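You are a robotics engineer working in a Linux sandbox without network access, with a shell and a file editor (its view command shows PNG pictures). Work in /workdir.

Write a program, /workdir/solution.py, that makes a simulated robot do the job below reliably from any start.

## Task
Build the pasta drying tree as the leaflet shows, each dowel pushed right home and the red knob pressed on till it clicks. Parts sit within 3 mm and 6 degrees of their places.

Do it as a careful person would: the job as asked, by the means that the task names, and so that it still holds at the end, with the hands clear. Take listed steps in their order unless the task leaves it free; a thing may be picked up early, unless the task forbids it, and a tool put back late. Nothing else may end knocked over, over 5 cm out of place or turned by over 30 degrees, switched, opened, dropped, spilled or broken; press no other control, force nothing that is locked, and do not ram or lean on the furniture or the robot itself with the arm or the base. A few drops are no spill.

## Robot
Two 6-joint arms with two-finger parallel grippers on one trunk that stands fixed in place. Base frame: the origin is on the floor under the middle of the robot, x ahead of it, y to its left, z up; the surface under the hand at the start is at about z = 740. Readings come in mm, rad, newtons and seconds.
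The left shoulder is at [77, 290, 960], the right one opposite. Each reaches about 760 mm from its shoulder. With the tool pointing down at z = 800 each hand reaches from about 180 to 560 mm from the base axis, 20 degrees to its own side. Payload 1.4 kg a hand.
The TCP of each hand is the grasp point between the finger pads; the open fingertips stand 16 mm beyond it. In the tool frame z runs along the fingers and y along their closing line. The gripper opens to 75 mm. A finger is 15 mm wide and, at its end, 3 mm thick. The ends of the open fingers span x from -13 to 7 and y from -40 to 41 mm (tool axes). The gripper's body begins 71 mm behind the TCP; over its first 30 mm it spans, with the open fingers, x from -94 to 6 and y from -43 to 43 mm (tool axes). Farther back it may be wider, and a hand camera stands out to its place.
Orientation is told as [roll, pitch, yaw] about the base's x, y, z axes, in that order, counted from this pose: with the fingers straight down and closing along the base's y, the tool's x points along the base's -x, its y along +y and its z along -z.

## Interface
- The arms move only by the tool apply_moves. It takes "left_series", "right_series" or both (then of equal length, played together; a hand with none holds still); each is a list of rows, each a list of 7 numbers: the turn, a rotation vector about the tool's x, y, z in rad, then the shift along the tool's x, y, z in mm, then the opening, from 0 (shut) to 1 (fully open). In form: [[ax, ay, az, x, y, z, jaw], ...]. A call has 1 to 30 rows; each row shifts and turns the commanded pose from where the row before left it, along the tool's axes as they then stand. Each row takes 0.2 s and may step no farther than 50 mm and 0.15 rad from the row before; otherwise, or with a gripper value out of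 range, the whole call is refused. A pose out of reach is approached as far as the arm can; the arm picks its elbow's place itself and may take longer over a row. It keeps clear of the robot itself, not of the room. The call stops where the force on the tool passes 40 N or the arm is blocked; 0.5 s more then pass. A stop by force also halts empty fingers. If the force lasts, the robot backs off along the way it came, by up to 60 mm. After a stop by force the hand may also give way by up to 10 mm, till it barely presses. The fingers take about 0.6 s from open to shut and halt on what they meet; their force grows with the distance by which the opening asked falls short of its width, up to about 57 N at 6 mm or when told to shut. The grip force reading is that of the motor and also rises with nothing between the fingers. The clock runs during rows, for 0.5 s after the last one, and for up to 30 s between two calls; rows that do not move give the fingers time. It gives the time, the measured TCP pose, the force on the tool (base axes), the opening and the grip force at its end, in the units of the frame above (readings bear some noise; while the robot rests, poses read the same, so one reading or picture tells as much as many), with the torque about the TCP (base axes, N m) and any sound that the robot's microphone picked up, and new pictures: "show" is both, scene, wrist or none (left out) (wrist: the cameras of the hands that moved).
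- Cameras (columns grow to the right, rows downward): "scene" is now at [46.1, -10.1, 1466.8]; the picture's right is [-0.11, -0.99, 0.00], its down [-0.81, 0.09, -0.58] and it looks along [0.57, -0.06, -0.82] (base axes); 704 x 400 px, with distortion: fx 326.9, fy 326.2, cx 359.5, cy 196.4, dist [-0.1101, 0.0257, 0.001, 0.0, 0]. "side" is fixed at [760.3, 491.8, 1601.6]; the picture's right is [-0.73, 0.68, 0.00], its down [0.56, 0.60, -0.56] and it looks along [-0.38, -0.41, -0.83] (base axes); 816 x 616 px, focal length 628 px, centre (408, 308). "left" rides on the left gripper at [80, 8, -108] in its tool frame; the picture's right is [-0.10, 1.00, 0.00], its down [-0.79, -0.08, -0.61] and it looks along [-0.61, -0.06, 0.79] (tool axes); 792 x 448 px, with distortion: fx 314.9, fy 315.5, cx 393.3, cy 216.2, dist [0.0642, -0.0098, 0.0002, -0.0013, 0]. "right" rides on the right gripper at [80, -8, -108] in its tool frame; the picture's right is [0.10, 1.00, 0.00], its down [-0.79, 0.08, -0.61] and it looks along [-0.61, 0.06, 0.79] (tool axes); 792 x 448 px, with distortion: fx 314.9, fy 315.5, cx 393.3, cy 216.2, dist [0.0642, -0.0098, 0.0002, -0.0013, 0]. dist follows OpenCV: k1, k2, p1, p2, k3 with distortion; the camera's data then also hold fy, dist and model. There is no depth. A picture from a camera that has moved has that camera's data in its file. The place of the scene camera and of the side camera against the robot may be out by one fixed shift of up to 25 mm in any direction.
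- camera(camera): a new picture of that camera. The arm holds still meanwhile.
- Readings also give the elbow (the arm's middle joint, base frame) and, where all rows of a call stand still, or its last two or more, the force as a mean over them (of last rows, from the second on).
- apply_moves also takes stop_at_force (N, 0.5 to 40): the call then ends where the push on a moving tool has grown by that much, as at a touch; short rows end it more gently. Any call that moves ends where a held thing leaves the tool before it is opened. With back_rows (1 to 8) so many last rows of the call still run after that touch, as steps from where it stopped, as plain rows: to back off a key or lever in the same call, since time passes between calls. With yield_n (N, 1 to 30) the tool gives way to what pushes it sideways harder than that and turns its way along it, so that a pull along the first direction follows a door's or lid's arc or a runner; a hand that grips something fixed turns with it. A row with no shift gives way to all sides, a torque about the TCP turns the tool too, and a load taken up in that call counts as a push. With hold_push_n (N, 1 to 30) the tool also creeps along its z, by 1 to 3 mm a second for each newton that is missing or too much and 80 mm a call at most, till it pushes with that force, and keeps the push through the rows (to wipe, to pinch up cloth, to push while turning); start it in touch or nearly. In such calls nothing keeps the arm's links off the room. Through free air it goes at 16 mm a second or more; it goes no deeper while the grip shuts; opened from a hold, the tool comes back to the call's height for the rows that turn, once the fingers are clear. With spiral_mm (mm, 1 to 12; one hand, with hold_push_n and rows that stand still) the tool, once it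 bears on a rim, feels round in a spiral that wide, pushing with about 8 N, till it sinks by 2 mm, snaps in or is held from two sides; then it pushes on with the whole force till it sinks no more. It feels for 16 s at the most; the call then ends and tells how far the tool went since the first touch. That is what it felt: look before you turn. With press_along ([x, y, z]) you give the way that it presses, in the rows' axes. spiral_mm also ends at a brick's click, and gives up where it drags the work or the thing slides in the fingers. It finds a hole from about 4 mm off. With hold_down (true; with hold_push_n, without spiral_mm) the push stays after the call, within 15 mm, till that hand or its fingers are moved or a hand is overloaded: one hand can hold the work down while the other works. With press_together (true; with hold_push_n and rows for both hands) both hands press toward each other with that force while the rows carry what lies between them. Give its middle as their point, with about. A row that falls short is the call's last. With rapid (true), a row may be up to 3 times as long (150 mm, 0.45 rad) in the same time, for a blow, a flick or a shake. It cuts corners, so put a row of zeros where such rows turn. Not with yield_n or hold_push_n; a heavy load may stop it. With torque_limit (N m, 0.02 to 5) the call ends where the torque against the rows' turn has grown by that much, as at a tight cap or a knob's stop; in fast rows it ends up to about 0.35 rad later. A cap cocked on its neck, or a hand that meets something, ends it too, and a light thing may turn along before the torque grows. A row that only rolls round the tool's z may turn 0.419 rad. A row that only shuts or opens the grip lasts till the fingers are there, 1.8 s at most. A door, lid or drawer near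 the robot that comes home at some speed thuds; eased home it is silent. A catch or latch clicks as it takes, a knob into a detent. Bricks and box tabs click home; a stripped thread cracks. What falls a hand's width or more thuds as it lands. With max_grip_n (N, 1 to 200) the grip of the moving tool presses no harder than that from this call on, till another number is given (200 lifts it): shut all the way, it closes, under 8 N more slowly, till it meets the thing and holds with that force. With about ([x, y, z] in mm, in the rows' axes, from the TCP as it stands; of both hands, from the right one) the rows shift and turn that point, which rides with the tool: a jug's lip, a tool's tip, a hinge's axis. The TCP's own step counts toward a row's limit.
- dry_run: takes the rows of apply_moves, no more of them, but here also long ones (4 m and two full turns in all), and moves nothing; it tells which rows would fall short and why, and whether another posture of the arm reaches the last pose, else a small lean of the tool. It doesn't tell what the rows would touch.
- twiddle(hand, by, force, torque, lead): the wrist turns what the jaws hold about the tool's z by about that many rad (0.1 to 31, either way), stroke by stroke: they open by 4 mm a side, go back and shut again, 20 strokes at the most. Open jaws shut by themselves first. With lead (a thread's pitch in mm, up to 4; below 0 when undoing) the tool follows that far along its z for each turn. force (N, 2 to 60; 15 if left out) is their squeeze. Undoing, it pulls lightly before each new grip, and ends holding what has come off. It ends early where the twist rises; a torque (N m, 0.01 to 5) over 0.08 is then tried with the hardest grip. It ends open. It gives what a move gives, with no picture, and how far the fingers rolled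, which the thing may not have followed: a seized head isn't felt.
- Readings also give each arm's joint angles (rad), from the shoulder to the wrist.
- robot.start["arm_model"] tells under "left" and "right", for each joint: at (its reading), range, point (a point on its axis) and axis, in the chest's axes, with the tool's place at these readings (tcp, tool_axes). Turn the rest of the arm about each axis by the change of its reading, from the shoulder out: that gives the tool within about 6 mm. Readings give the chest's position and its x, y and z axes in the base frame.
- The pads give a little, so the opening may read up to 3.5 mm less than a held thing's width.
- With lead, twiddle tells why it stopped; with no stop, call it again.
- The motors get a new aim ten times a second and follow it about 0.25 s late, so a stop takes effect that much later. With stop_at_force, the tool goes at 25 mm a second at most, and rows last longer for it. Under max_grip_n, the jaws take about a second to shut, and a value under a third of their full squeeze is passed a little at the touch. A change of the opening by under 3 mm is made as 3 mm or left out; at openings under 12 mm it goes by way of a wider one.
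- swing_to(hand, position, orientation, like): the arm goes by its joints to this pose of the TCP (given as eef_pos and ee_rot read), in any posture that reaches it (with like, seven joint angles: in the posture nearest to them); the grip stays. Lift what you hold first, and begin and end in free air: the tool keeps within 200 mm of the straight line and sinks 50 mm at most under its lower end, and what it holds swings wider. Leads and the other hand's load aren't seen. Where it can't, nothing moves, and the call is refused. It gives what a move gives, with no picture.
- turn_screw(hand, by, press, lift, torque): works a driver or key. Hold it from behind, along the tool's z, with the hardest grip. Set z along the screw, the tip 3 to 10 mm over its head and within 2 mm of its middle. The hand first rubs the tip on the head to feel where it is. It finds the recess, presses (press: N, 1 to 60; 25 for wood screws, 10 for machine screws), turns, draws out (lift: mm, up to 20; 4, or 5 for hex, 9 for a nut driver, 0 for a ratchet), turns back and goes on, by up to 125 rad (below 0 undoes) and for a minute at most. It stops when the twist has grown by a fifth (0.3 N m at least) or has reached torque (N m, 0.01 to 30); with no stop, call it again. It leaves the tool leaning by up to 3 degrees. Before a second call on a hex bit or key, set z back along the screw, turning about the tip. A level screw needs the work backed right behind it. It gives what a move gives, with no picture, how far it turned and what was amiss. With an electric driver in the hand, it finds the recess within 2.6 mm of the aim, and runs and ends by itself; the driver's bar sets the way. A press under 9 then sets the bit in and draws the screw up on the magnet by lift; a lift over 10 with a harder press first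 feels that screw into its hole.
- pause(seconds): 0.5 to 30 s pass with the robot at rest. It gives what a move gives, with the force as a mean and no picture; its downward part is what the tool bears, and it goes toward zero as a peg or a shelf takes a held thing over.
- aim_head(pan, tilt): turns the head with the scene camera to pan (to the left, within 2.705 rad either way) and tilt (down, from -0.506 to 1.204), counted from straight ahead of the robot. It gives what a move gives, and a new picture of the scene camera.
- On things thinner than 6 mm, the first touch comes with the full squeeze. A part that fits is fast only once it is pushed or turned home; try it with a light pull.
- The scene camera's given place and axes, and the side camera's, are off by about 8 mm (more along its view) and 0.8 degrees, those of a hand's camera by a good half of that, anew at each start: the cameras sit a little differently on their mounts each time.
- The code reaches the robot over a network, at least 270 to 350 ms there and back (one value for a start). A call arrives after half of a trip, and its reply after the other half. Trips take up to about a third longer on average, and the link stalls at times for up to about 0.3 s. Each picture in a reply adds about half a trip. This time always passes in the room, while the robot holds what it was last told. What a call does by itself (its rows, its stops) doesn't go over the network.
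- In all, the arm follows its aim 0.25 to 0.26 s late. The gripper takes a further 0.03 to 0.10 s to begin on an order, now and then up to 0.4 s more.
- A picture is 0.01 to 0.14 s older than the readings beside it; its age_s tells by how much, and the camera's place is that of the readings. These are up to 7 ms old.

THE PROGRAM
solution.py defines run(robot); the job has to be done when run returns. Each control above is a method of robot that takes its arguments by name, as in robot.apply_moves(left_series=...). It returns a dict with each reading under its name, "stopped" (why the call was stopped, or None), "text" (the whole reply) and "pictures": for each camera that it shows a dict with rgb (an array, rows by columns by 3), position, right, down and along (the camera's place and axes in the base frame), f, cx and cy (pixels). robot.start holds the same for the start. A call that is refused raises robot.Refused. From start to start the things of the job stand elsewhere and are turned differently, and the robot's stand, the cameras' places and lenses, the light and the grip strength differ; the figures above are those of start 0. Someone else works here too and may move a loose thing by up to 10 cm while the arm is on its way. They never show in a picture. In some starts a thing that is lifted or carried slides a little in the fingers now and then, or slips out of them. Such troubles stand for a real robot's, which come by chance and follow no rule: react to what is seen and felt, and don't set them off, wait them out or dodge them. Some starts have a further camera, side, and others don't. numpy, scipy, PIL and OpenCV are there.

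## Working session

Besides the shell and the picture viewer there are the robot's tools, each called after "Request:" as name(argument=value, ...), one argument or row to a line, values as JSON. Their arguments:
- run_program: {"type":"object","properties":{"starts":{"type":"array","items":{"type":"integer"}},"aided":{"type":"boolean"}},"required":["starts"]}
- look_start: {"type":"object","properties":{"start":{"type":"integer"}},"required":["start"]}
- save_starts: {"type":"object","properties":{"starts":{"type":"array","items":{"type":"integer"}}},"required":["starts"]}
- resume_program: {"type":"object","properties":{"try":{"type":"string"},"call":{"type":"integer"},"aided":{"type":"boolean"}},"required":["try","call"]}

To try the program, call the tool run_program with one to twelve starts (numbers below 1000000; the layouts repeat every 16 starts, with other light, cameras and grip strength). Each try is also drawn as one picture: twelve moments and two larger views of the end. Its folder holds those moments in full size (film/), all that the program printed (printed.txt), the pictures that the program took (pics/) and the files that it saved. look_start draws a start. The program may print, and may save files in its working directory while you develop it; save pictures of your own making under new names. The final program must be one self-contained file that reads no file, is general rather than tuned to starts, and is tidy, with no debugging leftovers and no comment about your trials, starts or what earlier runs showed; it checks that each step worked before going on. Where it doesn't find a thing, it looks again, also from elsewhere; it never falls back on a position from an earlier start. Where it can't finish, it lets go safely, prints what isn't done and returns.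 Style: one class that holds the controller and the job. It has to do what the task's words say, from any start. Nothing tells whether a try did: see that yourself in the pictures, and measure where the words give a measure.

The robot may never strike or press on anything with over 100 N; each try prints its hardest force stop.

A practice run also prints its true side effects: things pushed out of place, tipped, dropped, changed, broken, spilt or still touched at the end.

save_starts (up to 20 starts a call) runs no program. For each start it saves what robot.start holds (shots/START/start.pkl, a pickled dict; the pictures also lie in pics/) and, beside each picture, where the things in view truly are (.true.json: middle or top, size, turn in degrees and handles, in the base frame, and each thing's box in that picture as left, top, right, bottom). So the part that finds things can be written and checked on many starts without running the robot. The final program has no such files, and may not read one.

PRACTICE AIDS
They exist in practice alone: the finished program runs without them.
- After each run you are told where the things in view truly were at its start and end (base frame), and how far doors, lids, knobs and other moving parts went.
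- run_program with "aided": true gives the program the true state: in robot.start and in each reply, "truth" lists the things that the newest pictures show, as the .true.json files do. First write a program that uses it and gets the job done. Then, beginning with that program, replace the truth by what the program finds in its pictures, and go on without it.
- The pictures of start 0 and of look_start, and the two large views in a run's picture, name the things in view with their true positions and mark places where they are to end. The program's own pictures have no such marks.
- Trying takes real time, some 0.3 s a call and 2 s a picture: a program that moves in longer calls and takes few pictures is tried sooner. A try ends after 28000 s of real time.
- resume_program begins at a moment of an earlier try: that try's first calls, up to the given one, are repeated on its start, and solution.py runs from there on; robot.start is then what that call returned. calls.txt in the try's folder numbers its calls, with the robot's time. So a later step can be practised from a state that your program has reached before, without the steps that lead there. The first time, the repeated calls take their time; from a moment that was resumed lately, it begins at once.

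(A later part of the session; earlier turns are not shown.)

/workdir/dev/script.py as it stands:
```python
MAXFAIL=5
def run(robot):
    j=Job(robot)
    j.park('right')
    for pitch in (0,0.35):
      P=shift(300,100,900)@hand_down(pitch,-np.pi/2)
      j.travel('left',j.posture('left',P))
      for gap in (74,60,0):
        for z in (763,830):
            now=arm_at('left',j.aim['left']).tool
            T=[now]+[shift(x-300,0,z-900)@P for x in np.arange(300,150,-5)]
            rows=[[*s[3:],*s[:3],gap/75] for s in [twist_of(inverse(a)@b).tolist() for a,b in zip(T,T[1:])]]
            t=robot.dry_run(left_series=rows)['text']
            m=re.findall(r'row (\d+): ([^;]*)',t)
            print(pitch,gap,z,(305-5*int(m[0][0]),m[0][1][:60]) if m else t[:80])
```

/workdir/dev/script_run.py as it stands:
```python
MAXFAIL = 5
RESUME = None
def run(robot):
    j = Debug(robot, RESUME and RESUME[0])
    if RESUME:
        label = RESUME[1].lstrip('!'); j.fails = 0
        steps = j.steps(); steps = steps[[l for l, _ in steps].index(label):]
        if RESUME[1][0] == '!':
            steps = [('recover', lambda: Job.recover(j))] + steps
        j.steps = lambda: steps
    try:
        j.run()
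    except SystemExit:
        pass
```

View /tmp/m.png

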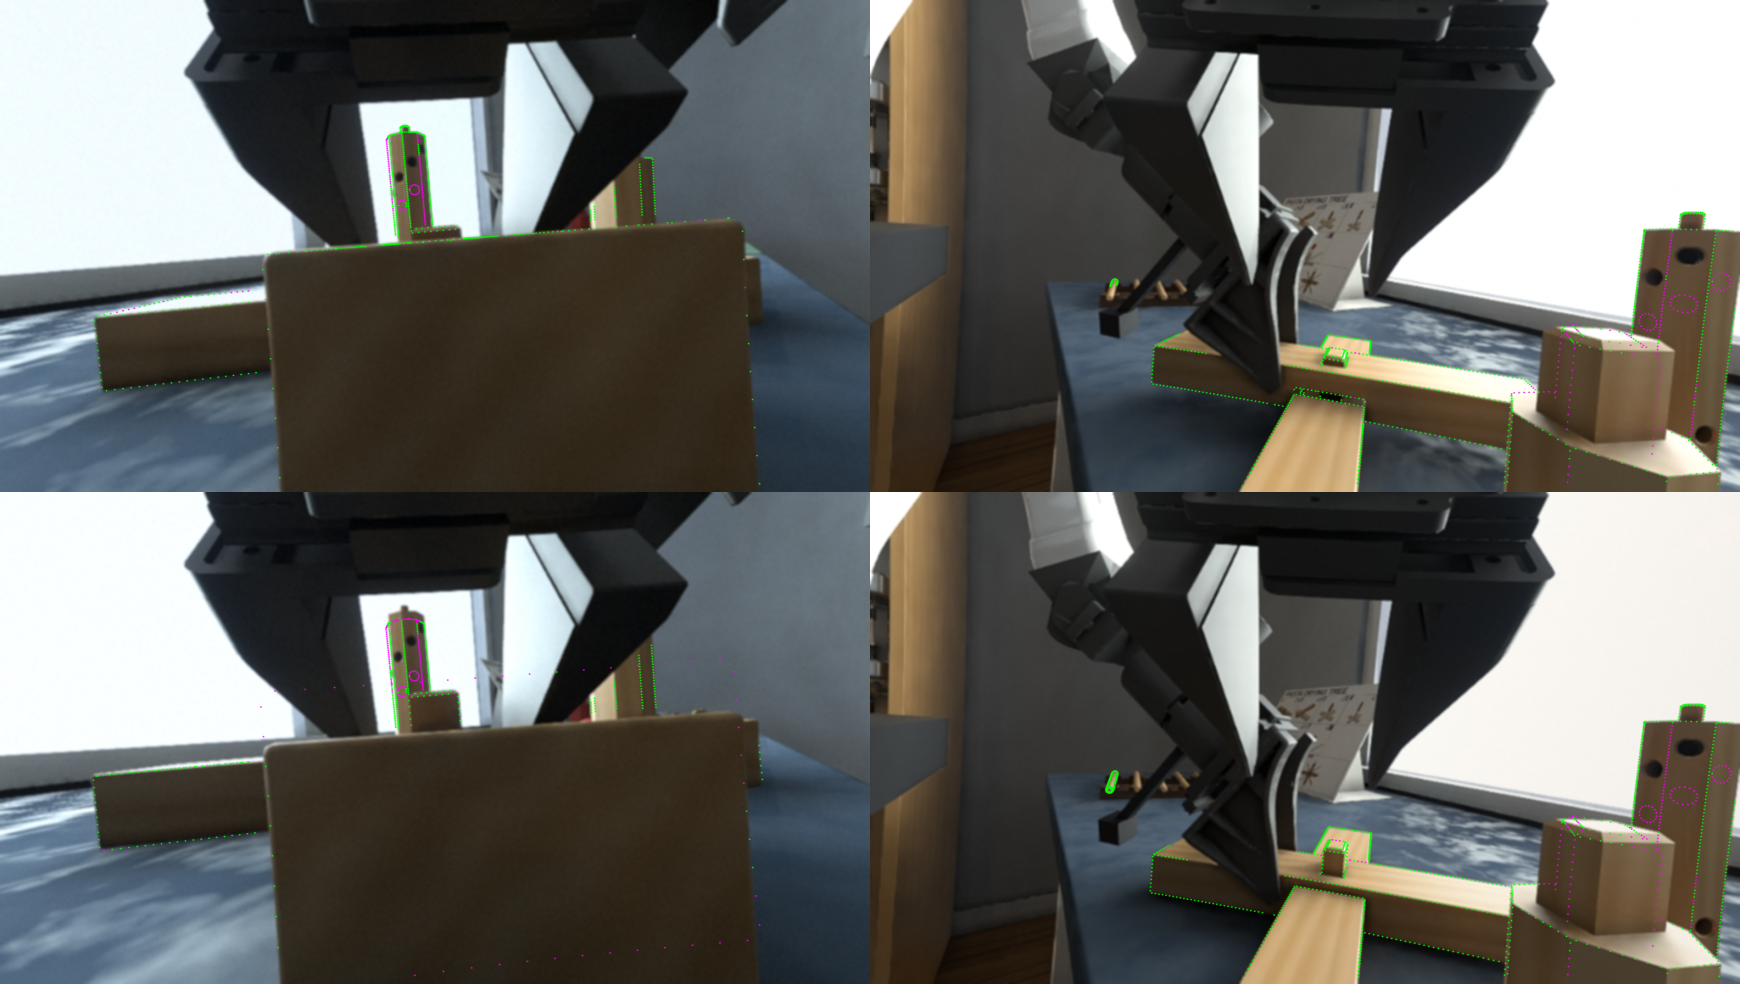

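```bash
cd /workdir; ls; ls dev dev/src; wc -l dev/src/*; cat dev/rs.sh dev/build.sh dev/fk.sh; nproc; free -g
```

```text
dev
pics
runs
shots
solution.py
start0
dev:
armdraw.py
base.py
build.sh
cal.pkl
cal2.pkl
cal3.py
debug.py
dims.py
dry.py
dry2.py
dry3.py
dry4.py
dry5.py
dry6.py
ed.py
fake.py
fin.py
fingerfit.py
fingerfit2.py
fitlib.py
fk.sh
forces.py
hist.py
hook.py
kin.py
last.sh
lay.py
main.py
mem.py
mem2.py
mon.sh
mon.txt
mont.py
mounts.pkl
off.py
pair.py
replay.py
rs.sh
script.py
script_dowel.py
script_mount.py
script_push.py
script_run.py
slid.pkl
slid.py
slid1.py
slid2.py
src
src_v1
survey_test.py
t.py
t2.py
t3.py
t4.py
verd.pkl
verd.py
verd2.py
vis.py
zoom.py

dev/src:
10_geometry.py
20_robot.py
30_shapes.py
40_pictures.py
50_filter.py
55_survey.py
60_motion.py
70_steps.py
75_carry.py
80_join.py
85_job.py
90_run.py
   98 dev/src/10_geometry.py
  100 dev/src/20_robot.py
  203 dev/src/30_shapes.py
  148 dev/src/40_pictures.py
  311 dev/src/50_filter.py
  145 dev/src/55_survey.py
  202 dev/src/60_motion.py
   89 dev/src/70_steps.py
  194 dev/src/75_carry.py
  167 dev/src/80_join.py
  114 dev/src/85_job.py
    3 dev/src/90_run.py
 1774 total
#!/bin/bash
# rs.sh RUN CALL LABEL : build for resuming; without arguments a whole run
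cd /workdir/dev; cp script_run.py script.py
[ -n "$1" ] && sed -i "s|^RESUME = None|RESUME = ('$1/state_$(printf %04d $2).pkl', '$3')|" script.py
./build.sh debug
#!/bin/bash
# build.sh [debug]
cd /workdir/dev
cat src/[1-8]*.py > main.py
if [ "$1" = debug ]; then (cat main.py; grep -v '^exec(open' debug.py; cat script.py) > ../solution.py; else cat main.py src/9*.py > ../solution.py; fi
#!/bin/bash
export OMP_NUM_THREADS=1 OPENBLAS_NUM_THREADS=1
echo "$@" | tr ' ' '\n' | xargs -P2 -n1 timeout 280 python3 fake.py | grep -v '^Not done' | sort -n
2
               total        used        free      shared  buff/cache   available
Mem:               3           0           3           0           0           3
Swap:              0           0           0
```

```bash
cd /workdir/dev/src; cat 10_* 20_* 30_*
```

```text
"""Builds the pasta drying tree with two soft arms.

One Kalman filter holds the places of the parts together with the errors of the arms and cameras, and is
fed with the edges that the cameras see. Lengths are in mm, angles in rad, poses are 4 x 4 matrices.
"""

import re
from functools import partial
from types import SimpleNamespace as Box

import cv2
import numpy as np
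from scipy.spatial import ConvexHull
from scipy.spatial.transform import Rotation

# ---------------------------------------------------------------------------------------------- poses

X, Y, Z = np.eye(3)
DEGREE = np.pi / 180


def length(vectors):
    return np.linalg.norm(vectors, axis=-1)


def unit(vectors):
    return vectors / np.maximum(length(vectors), 1e-12)[..., None]


def frame(at=(0, 0, 0), axes=np.eye(3)):
    """A pose, or a stack of poses, from its origin and its axes (as columns)."""
    pose = np.zeros(np.broadcast_shapes(np.shape(at)[:-1], np.shape(axes)[:-2]) + (4, 4))
    pose[..., :3, :3], pose[..., :3, 3], pose[..., 3, 3] = axes, at, 1
    return pose


def shift(x=0.0, y=0.0, z=0.0):
    return frame(np.stack(np.broadcast_arrays(x, y, z), -1))


def spin(axis, angle):
    vectors = np.multiply.outer(angle, axis)
    return frame(axes=Rotation.from_rotvec(vectors.reshape(-1, 3)).as_matrix().reshape(vectors.shape + (3,)))


def twist(six):
    return frame(six[:3], cv2.Rodrigues(np.array(six[3:], float))[0])


def twist_of(pose):
    return np.r_[pose[:3, 3], Rotation.from_matrix(pose[:3, :3]).as_rotvec()]


def inverse(pose):
    back = np.swapaxes(pose[..., :3, :3], -1, -2)
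    return frame(-(back @ pose[..., :3, 3:])[..., 0], back)


def carry(pose, points):
    moved = np.atleast_2d(points) @ np.swapaxes(pose[..., :3, :3], -1, -2) + pose[..., None, :3, 3]
    return moved[..., 0, :] if np.ndim(points) == 1 else moved


def adjoint(pose):
    """Turns a small motion along a pose's own axes into one along its parent's."""
    axes = pose[:3, :3]
    return np.block([[axes, np.cross(pose[:3, 3], axes.T).T], [np.zeros((3, 3)), axes]])


def glide(start, end, shares):
    """Poses on the straight way between two poses."""
    step = twist_of(inverse(start) @ end)
    return np.array([start @ twist(step * share) for share in shares])


def heading(vector):
    return np.arctan2(vector[..., 1], vector[..., 0])


def wrapped(angle, period=2 * np.pi):
    return (angle + period / 2) % period - period / 2


def mesh(*ranges):
    """All combinations of the given values, one flat array for each."""
    return [values.ravel() for values in np.meshgrid(*ranges, indexing='ij')]


def spread(shifts, degrees):
    """The covariance of a pose from its standard deviations."""
    return np.diag(np.r_[np.broadcast_to(shifts, 3), np.broadcast_to(degrees, 3) * DEGREE] ** 2)


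def hand_down(pitch=0.0, yaw=0.0):
    """The hand's attitude with the fingers down, then tipped forward by pitch and turned by yaw."""
    return spin(Z, yaw) @ spin(Y, np.pi - np.asarray(pitch))


# ---------------------------------------------------------------------------------------------- the robot

HANDS = ('left', 'right')
OTHER = {'left': 'right', 'right': 'left'}
SHOULDER = {'left': np.array([60.0, 300.0, 960.0]), 'right': np.array([60.0, -300.0, 960.0])}
HIP, UPPER_ARM, FOREARM, CRANK, WRIST = 20.0, 264.0, 252.3, 0.2402, 74.0
WRIST_TO_TCP = np.array([44.0, 0.0, 166.3])
JOINT_LOW = np.array([-2.3, -1.45, 0.5, -1.5, -1.3, -2.0])
JOINT_HIGH = np.array([2.3, 2.0, 2.9, 1.5, 1.3, 2.0])
JOINT_STIFFNESS = np.array([80.0, 80.0, 80.0, 10.0, 10.0, 10.0]) * 1000   # N mm per rad
JOINT_FRICTION = np.array([2.5, 3.5, 3.5, 3.0, 3.0, 3.0]) / 1000          # rad by which a joint trails its aim
JOINT_LEVER = np.array([450.0, 450.0, 350.0, 250.0, 200.0, 150.0])        # mm of travel per rad, roughly
FULL_GAP = 75.0
ARM_GUARD = 26.0                                                          # the robot keeps its arms this far apart
PARK = {'left': shift(200, 480, 1000) @ hand_down(0.2, 0.9), 'right': shift(200, -480, 1000) @ hand_down(0.2, -0.9)}
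ROBOT_PLATE = (shift(-32, 0, 845), np.array([200.0, 430.0, 35.0]))
ARM_FOOT = np.array([62.0, 62.0, 60.0])
ROBOT_MAST = (shift(-20, 0, 1200), np.array([70.0, 70.0, 340.0]))

# The left finger in the tool frame, with y counted from the pad: cross sections, and the edges that its camera sees.
FINGER_SECTIONS = ([(6.3, -0.9, 17), (6.3, 2.3, 17), (-3, -0.6, 17), (-3, 2.3, 17)],
                   [(6.3, 0.9, -13), (6.3, 7.5, -13), (-30, 0.8, -13), (-30, 7.5, -13)],
                   [(6.4, 3.7, -62), (6.4, 24, -52), (6.4, 24, -62), (-75, 3.7, -62), (-75, 24, -62)])
FINGER_EDGES = (((6.3, -0.69, 13.8), (6.38, 2.81, -45.3)), ((-6.2, -0.37, 12.6), (-36.8, 1.23, -20.9)),
                ((6.1, 2.86, 13.1), (6.19, 7.0, -10.1)), ((6.22, 8.32, -14.9), (6.53, 22.8, -50.0)))
# Balls (x, y, z, radius) that fill one finger, and the rest of the hand with its camera.
FINGER_BALLS = np.array([(2, 1, 12.5, 4.5), (-1, 2, 3, 8), (-3, 4, -12, 10), (-20, 4, -13, 9), (-7, 8, -33, 14),
                         (-35, 8, -35, 14), (-10, 12, -52, 16), (-40, 12, -54, 16)], float)
HAND_BALLS = np.array([(x, y, -86, 27) for x in (-70, -44, -18) for y in (-32, 0, 32)]
                      + [(-44, 0, -128, 38), (-44, 0, -166, 42), (82, 0, -115, 25), (35, 0, -118, 22)], float)
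# Balls along the arm: after which joint, how far towards the next, and the radius.
LINK_BALLS = ((1, 0.4, 45), (1, 0.7, 45), (2, 0, 55), (2, 0.25, 48), (2, 0.5, 42), (2, 0.75, 40), (3, 0, 45))


def arm_at(hand, joints):
    """The tool's pose, and a point on and the direction of each joint's axis, for one or many postures."""
    swing, shoulder, elbow, nod, wag, roll = np.moveaxis(joints, -1, 0)
    links = [frame(SHOULDER[hand]) @ spin(Z, swing)]
    links.append(links[-1] @ shift(x=HIP) @ spin(Y, shoulder))
    links.append(links[-1] @ shift(z=UPPER_ARM) @ spin(Y, elbow - CRANK))
    links.append(links[-1] @ shift(z=FOREARM) @ spin(Y, nod + CRANK))
    links.append(links[-1] @ shift(z=WRIST) @ spin(X, wag))
    links.append(links[-1] @ spin(Z, roll))
    return Box(tool=links[-1] @ frame(WRIST_TO_TCP), links=links, points=np.stack([link[..., :3, 3] for link in links], -2),
               axes=np.stack([link[..., :3, k] for link, k in zip(links, (2, 1, 1, 1, 0, 2))], -2))


def joints_at(hand, tool):
    """The elbow-up posture for one or many tool poses; a pose beyond reach gives a stretched elbow."""
    wrist = carry(tool, -WRIST_TO_TCP) - SHOULDER[hand]
    swing = heading(wrist)
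    axes = spin(Z, -swing) @ tool
    pitch = np.arctan2(axes[..., 0, 2], axes[..., 2, 2]) % (2 * np.pi)
    out = length(wrist[..., :2]) - HIP - WRIST * np.sin(pitch)
    up = wrist[..., 2] - WRIST * np.cos(pitch)
    bend = np.arccos(np.clip((out ** 2 + up ** 2 - UPPER_ARM ** 2 - FOREARM ** 2) / (2 * UPPER_ARM * FOREARM), -1, 1))
    shoulder = np.arctan2(out, up) - np.arctan2(FOREARM * np.sin(bend), UPPER_ARM + FOREARM * np.cos(bend))
    return np.stack([swing, shoulder, bend + CRANK, pitch - shoulder - bend - CRANK,
                     -np.arcsin(np.clip(axes[..., 1, 2], -1, 1)), np.arctan2(axes[..., 1, 0], axes[..., 1, 1])], -1)


def leeway(joints):
    """The least distance of any joint from its limit; below 0 the posture is out of reach."""
    return np.minimum(joints - JOINT_LOW, JOINT_HIGH - joints).min(-1)


def strain(joints):
    """A cost that prefers postures with a straight wrist and room to spare."""
    return 0.6 * joints[..., 4] ** 2 + 0.25 * joints[..., 5] ** 2 + 12 * np.clip(0.2 - leeway(joints), 0, None)


def place_balls(pose, balls):
    centres = carry(pose, balls[:, :3])
    return np.concatenate([centres, np.broadcast_to(balls[:, 3:], centres.shape[:-1] + (1,))], -1)


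def finger_balls(gap):
    return np.vstack([(FINGER_BALLS + (0, gap / 2, 0, 0)) * (1, side, 1, 1) for side in (-1, 1)])


def hand_balls(tool, gap):
    return place_balls(tool, np.vstack([finger_balls(gap), HAND_BALLS]))


def link_balls(arm):
    """Balls that fill the upper arm, the forearm and the wrist."""
    centres = np.stack([arm.points[..., k, :] * (1 - s) + arm.points[..., k + 1, :] * s for k, s, _ in LINK_BALLS], -2)
    return np.concatenate([centres, np.broadcast_to([[r] for *_, r in LINK_BALLS], centres.shape[:-1] + (1,))], -1)


def gap_to_box(balls, pose, half):
    beyond = np.abs((balls[..., :3] - pose[:3, 3]) @ pose[:3, :3]) - half
    return (length(np.maximum(beyond, 0)) + np.minimum(beyond.max(-1), 0) - balls[..., 3]).min(-1)


def gap_to_balls(balls, others):
    square = (balls[..., :3] ** 2).sum(-1)[..., None] + (others[:, :3] ** 2).sum(-1) - 2 * balls[..., :3] @ others[:, :3].T
    return (np.sqrt(np.maximum(square, 0)) - balls[..., 3:] - others[:, 3]).min((-1, -2))


# ---------------------------------------------------------------------------------------------- the parts

def slab(x0, x1, y0, y1, z0, z1):
    return np.column_stack(mesh((x0, x1), (y0, y1), (z0, z1))).astype(float)


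def tenon(z0, z1):
    return np.vstack([slab(-12, 12, -8, 8, z0, z1 - 2), slab(-10, 10, -6, 6, z1, z1)])


def lathe(profile, sides):
    angles = (np.arange(sides) + 0.5) * 2 * np.pi / sides
    return np.vstack([np.c_[r * np.cos(angles), r * np.sin(angles), np.full(sides, z)] for r, z in profile])


def octagon(height):
    radius = 20 / np.cos(np.pi / 8)
    return lathe([(radius, 0), (radius, height)], 8)


def planes_of(corners):
    return np.unique(np.round(ConvexHull(corners).equations, 5), axis=0)


def within(solids, points):
    inside = [(points @ planes[:, :3].T + planes[:, 3]).max(1) < 0 for planes in solids]
    return np.any([np.zeros(len(points), bool)] + inside, 0)


def edge_rows(corners, step):
    """Samples along the edges of a convex piece: point, tangent, and the normals of the two faces."""
    corners = np.unique(np.round(corners, 6), axis=0)
    hull, rows = ConvexHull(corners), []
    for face, neighbours in enumerate(hull.neighbors):
        for corner, other in enumerate(neighbours):
            first, second = hull.equations[[face, other], :3]
            if other > face and first @ second < 0.9999:
                a, b = corners[np.delete(hull.simplices[face], corner)]
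                count = max(1, round(length(b - a) / step))
                rows += [(a + (b - a) * (k + 0.5) / count, unit(b - a), first, second) for k in range(count)]
    return np.array(rows)


def mark_rows(points, tangents, normal):
    """Samples of a line that is drawn on a face."""
    return np.stack(np.broadcast_arrays(points, unit(tangents), normal, normal), 1)


def shape(pieces, step=3.0, marks=()):
    """A body of convex pieces: its solids, and samples of all edges but the seams between the pieces."""
    solids, kept = [planes_of(piece) for piece in pieces], list(marks)
    for k, piece in enumerate(pieces):
        rows, others = edge_rows(piece, step), solids[:k] + solids[k + 1:]
        keep = ~within(others, rows[:, 0] + 0.02 * (rows[:, 2] + rows[:, 3]))
        for near, far in ((2, 3), (3, 2)):
            normal = rows[:, near].copy()
            onward = rows[:, 0] + 0.05 * unit(rows[:, far] - normal * np.sum(normal * rows[:, far], 1, keepdims=True))
            below, above = within(others, onward - 0.02 * normal), within(others, onward + 0.02 * normal)
            keep &= above | ~below
            rows[below & above, far] = normal[below & above]
        kept.append(rows[keep])
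    points, tangents, first, second = np.swapaxes(np.concatenate(kept), 0, 1)
    bend = np.sum(first * second, 1)
    return Box(solids=solids, points=points, tangents=tangents, first=first, second=second,
               smooth=(bend > 0.8) & (bend < 0.9999), sunk=1.7 * within(solids, points + 0.1 * unit(first + second)))


def kind(label, pieces, bulk, step=3.0, marks=(), pits=(), twins=frame()[None], tracked=True, lean=0.0):
    """A kind of thing.

    bulk: boxes round it, the main one first. pits: the mouths of its dark holes. twins: turns that leave it as it is.
    """
    boxes = [(frame((corners.max(0) + corners.min(0)) / 2), np.ptp(corners, axis=0) / 2) for corners in bulk]
    balls = []
    for pose, half in boxes:
        radius = half.min()
        places = mesh(*[np.linspace(radius - h, h - radius, int(np.ceil(min(h / radius, 12)))) for h in half])
        balls += [(*centre, radius) for centre in np.column_stack(places) + pose[:3, 3]]
    boxes = [(spin(Y, lean) @ pose, half) for pose, half in boxes]
    pieces = [carry(spin(Y, lean), piece) for piece in pieces]
    return Box(label=label, fine=shape(pieces, step, marks), rough=shape(bulk[:1], max(step, boxes[0][1].max() / 7)),
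               boxes=boxes, balls=np.array(balls), middle=boxes[0][0][:3, 3], pits=pits, twins=twins, tracked=tracked,
               pitch=np.clip(np.median(boxes[0][1]) / 3, 4, 12))


def rim_of(mouth):
    """The dark rim of a countersunk hole."""
    angles = np.arange(16) * np.pi / 8
    ring = np.c_[np.cos(angles), np.sin(angles), 0 * angles] @ mouth[:3, :3].T
    return mark_rows(carry(mouth, -Z) + 5.3 * ring, np.cross(mouth[:3, 2], ring), mouth[:3, 2])


def gripper_solids(gap):
    pieces = [slab(62, 102, -20, 20, -140, -90), slab(-80, -8, -36, 36, -210, -120), slab(-94, 6.4, -50, 50, -120, -61)]
    for side in (-1, 1):
        pieces += [(np.array(a + b) + (0, gap / 2, 0)) * (1, side, 1) for a, b in zip(FINGER_SECTIONS, FINGER_SECTIONS[1:])]
    return [planes_of(piece) for piece in pieces]


def finger_marks(gap):
    rows = []
    for side in (-1, 1):
        for ends in FINGER_EDGES:
            a, b = (np.array(ends) + (0, gap / 2, 0)) * (1, side, 1)
            rows.append(mark_rows(np.linspace(a, b, 16), b - a, X))
    return shape([], marks=rows)


# Each part has its origin at the middle of the end that goes on first, and is pushed home against its z.
TABLE = 740.0
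BAR_HEIGHT, PLAIN_HEIGHT, DRILLED_HEIGHT, KNOB_CENTRE = 30.0, 95.0, 165.0, 21.5
DOWEL_LENGTH, HOLE_DEPTH, RACK_HEIGHT = 190.0, 30.0, 21.0
FLIP = spin(Z, np.pi)
SPINS = spin(Z, np.arange(0, 360, 15) * DEGREE)
LAID = spin(Y, np.pi / 2) @ spin(Z, np.pi)   # takes z to x, and x up
MOUTHS = np.array([spin(Z, (k - 2) * np.pi / 4) @ shift(20, 0, 45 + 15 * k) @ LAID for k in range(8)])
DOWEL_SEATS = MOUTHS @ shift(z=-HOLE_DEPTH)
KNOB_PROFILE = [(15.5 * np.cos(a), KNOB_CENTRE + 15.5 * np.sin(a)) for a in np.arange(-45, 90, 15) * DEGREE]

FOOT = kind('foot bar', [slab(-140, -25.3, -25, 25, 0, 30), slab(25.3, 140, -25, 25, 0, 30),
                         slab(-25.3, 25.3, -25, 25, 0, 15), tenon(15, 56)],
            [slab(-140, 140, -25, 25, 0, 30), slab(-12, 12, -8, 8, 30, 56)])
CROSS = kind('cross bar', [carry(turn, piece) for turn in (frame(), FLIP) for piece in (
                 slab(-25, 25, 25.4, 140, 0, 30),
                 np.vstack([slab(-25, 25, 8.25, 25.4, 15, 29), slab(-25, 25, 9.25, 25.4, 30, 30)]),
                 np.vstack([slab(12.3, 25, -9.25, 9.25, 15, 29), slab(13.3, 25, -9.25, 9.25, 30, 30)]))],
             [slab(-25, 25, -140, 140, 0, 30)], pits=[shift(z=30)])
PLAIN = kind('plain post', [octagon(PLAIN_HEIGHT), tenon(PLAIN_HEIGHT, 121)],
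             [slab(-19, 19, -19, 19, 0, 102), slab(-12, 12, -8, 8, 102, 121)], 2.0)
DRILLED = kind('drilled post', [octagon(DRILLED_HEIGHT), lathe([(5, DRILLED_HEIGHT), (5, 176), (4, 177)], 24)],
               [slab(-19, 19, -19, 19, 0, DRILLED_HEIGHT), slab(-5, 5, -5, 5, DRILLED_HEIGHT, 177)], 2.0,
               [rim_of(mouth) for mouth in MOUTHS], MOUTHS)
DOWEL = kind('dowel', [lathe([(3.5, 0), (5, 1.5), (5, DOWEL_LENGTH - 1.5), (3.5, DOWEL_LENGTH)], 24)],
             [slab(-4.5, 4.5, -4.5, 4.5, 0, DOWEL_LENGTH)],
             twins=np.vstack([SPINS, shift(z=DOWEL_LENGTH) @ spin(X, np.pi) @ SPINS]))
KNOB = kind('knob', [lathe(KNOB_PROFILE, 32), lathe([(12.5, 0), (12.5, 11)], 32)], [slab(-13, 13, -13, 13, 4, 35)], twins=SPINS)
RACK = kind('dowel rest', [slab(-72, 72, -154, 154, 0, 6)], [slab(-72, 72, -154, 154, 0, 7), slab(-72, -60, -154, 154, 7, 23),
                                                           slab(60, 72, -154, 154, 7, 23)], 20.0, tracked=False)
LEAFLET = kind('leaflet', [slab(0, 4, -220, 220, 0, 310)], [slab(0, 40, -230, 230, 0, 315)], 20.0,
               tracked=False, lean=28 * DEGREE)
LINK_SOLIDS = [planes_of(slab(-50, 50, -50, 50, -40, 300))]
POSTS = ('plain', 'drilled')
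DOWELS = [f'dowel {k + 1}' for k in range(8)]
KINDS = {'foot': FOOT, 'cross': CROSS, 'drilled': DRILLED, 'plain': PLAIN, 'knob': KNOB,
         **dict.fromkeys(DOWELS, DOWEL), 'rack': RACK, 'leaflet': LEAFLET}
# The ways in which a part may rest on the table, each with the turns (degrees) at which it is looked for.
STANCES = {'foot': [(frame(), np.arange(0, 180, 4))], 'cross': [(frame(), np.arange(0, 180, 4))],
           'drilled': [(frame(), np.arange(0, 90, 30))], 'plain': [(frame(), np.arange(0, 90, 30))],
           'knob': [(frame(), np.arange(0, 90, 30))], **dict.fromkeys(DOWELS, [(shift(z=5) @ LAID, np.arange(0, 180, 3))])}
ON_RACK = [(shift(z=RACK_HEIGHT) @ LAID, np.arange(0, 180, 3))]
STAND_OFF, LIFT = 55.0, 40.0


def grips(points, pitches, yaws, widths, costs, base=frame()):
    """Poses of the hand on a part: the pads at each point, the hand tipped and turned by so many degrees."""
    poses = base @ frame(points) @ hand_down(pitches * DEGREE, yaws * DEGREE) @ shift(z=-5)
    return Box(poses=poses, widths=widths + 0 * costs, costs=costs, opening=min(FULL_GAP, np.max(widths) + 24))


def foot_grips():
    pitches, yaws = mesh(np.arange(-26, 56, 8), np.arange(0, 360, 90))
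    return grips((0, 0, 46), pitches, yaws, np.where(yaws % 180, 24, 16), (pitches / 45) ** 2 + 0.2 * (yaws % 180 > 0))


def cross_grips():
    places, pitches, yaws = mesh((-115, -85, -60, -46, 46, 60, 85, 115), np.arange(-30, 51, 10), (90, 270))
    return grips(np.c_[0 * places, places, 0 * places + 18], pitches, yaws, 50, (places / 55) ** 2 + (pitches / 45) ** 2)


def post_grips(height):
    depths, pitches, yaws = mesh((16, 32, 48), np.arange(-32, 66, 8), np.arange(0, 360, 45))
    return grips(np.outer(height - depths, Z), pitches, yaws, 40, ((pitches - 15) / 40) ** 2 + np.abs(depths - 32) / 60)


def knob_grips():
    pitches = np.arange(-40, 61, 5)
    return grips((0, 0, KNOB_CENTRE), pitches, 0, 31, ((pitches - 20) / 40) ** 2)


def dowel_grips():
    places, heights, pitches = mesh((115, 125, 135, 145, 175), (2, 9), np.arange(10, 51, 5))
    costs = ((pitches - 50) / 40) ** 2 + ((places - 135) / 40) ** 2 + 3.0 * (heights > 2)
    return grips(np.c_[places, 0 * places, heights], pitches, 180, 10, costs, inverse(LAID))


def steadying_grips(holes):
    """Grips on the drilled post level with one of these holes, from behind it and to one side."""
    holes, rises, pitches = mesh(holes, (0, 8), np.arange(36, 69, 8))
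    costs = ((pitches - 68) / 30) ** 2 + 0.3 * (rises == 0)
    return grips(np.outer(MOUTHS[holes, 2, 3] + rises, Z), pitches, heading(MOUTHS[holes, :3, 2]) / DEGREE - 45, 40, costs)


GRIPS = {'foot': foot_grips(), 'cross': cross_grips(), 'plain': post_grips(PLAIN_HEIGHT), 'drilled': post_grips(DRILLED_HEIGHT),
         'knob': knob_grips(), **dict.fromkeys(DOWELS, dowel_grips())}

# How the parts join: on what, in which of these seats, how deep, how much too high to aim, and the force that ends it.
JOINS = {'cross': Box(base='foot', seats=np.array([frame(), FLIP]), depth=41.0, play=1.2, high=0.0, firm=8.0),
         'plain': Box(base='foot', seats=shift(z=BAR_HEIGHT) @ np.array([frame(), FLIP]), depth=26.0, play=1.1, high=0.0, firm=8.0),
         'drilled': Box(base='plain', seats=shift(z=PLAIN_HEIGHT) @ np.array([frame(), FLIP]), depth=22.0, play=1.1, high=0.0, firm=8.0),
         'knob': Box(base='drilled', seats=shift(z=DRILLED_HEIGHT) @ SPINS, depth=12.0, play=0.8, high=0.0, firm=8.0)}
DOWEL_JOINS = [Box(base='drilled', seats=seat @ SPINS, depth=HOLE_DEPTH, play=0.9, high=1.2, firm=8.0) for seat in DOWEL_SEATS]
```

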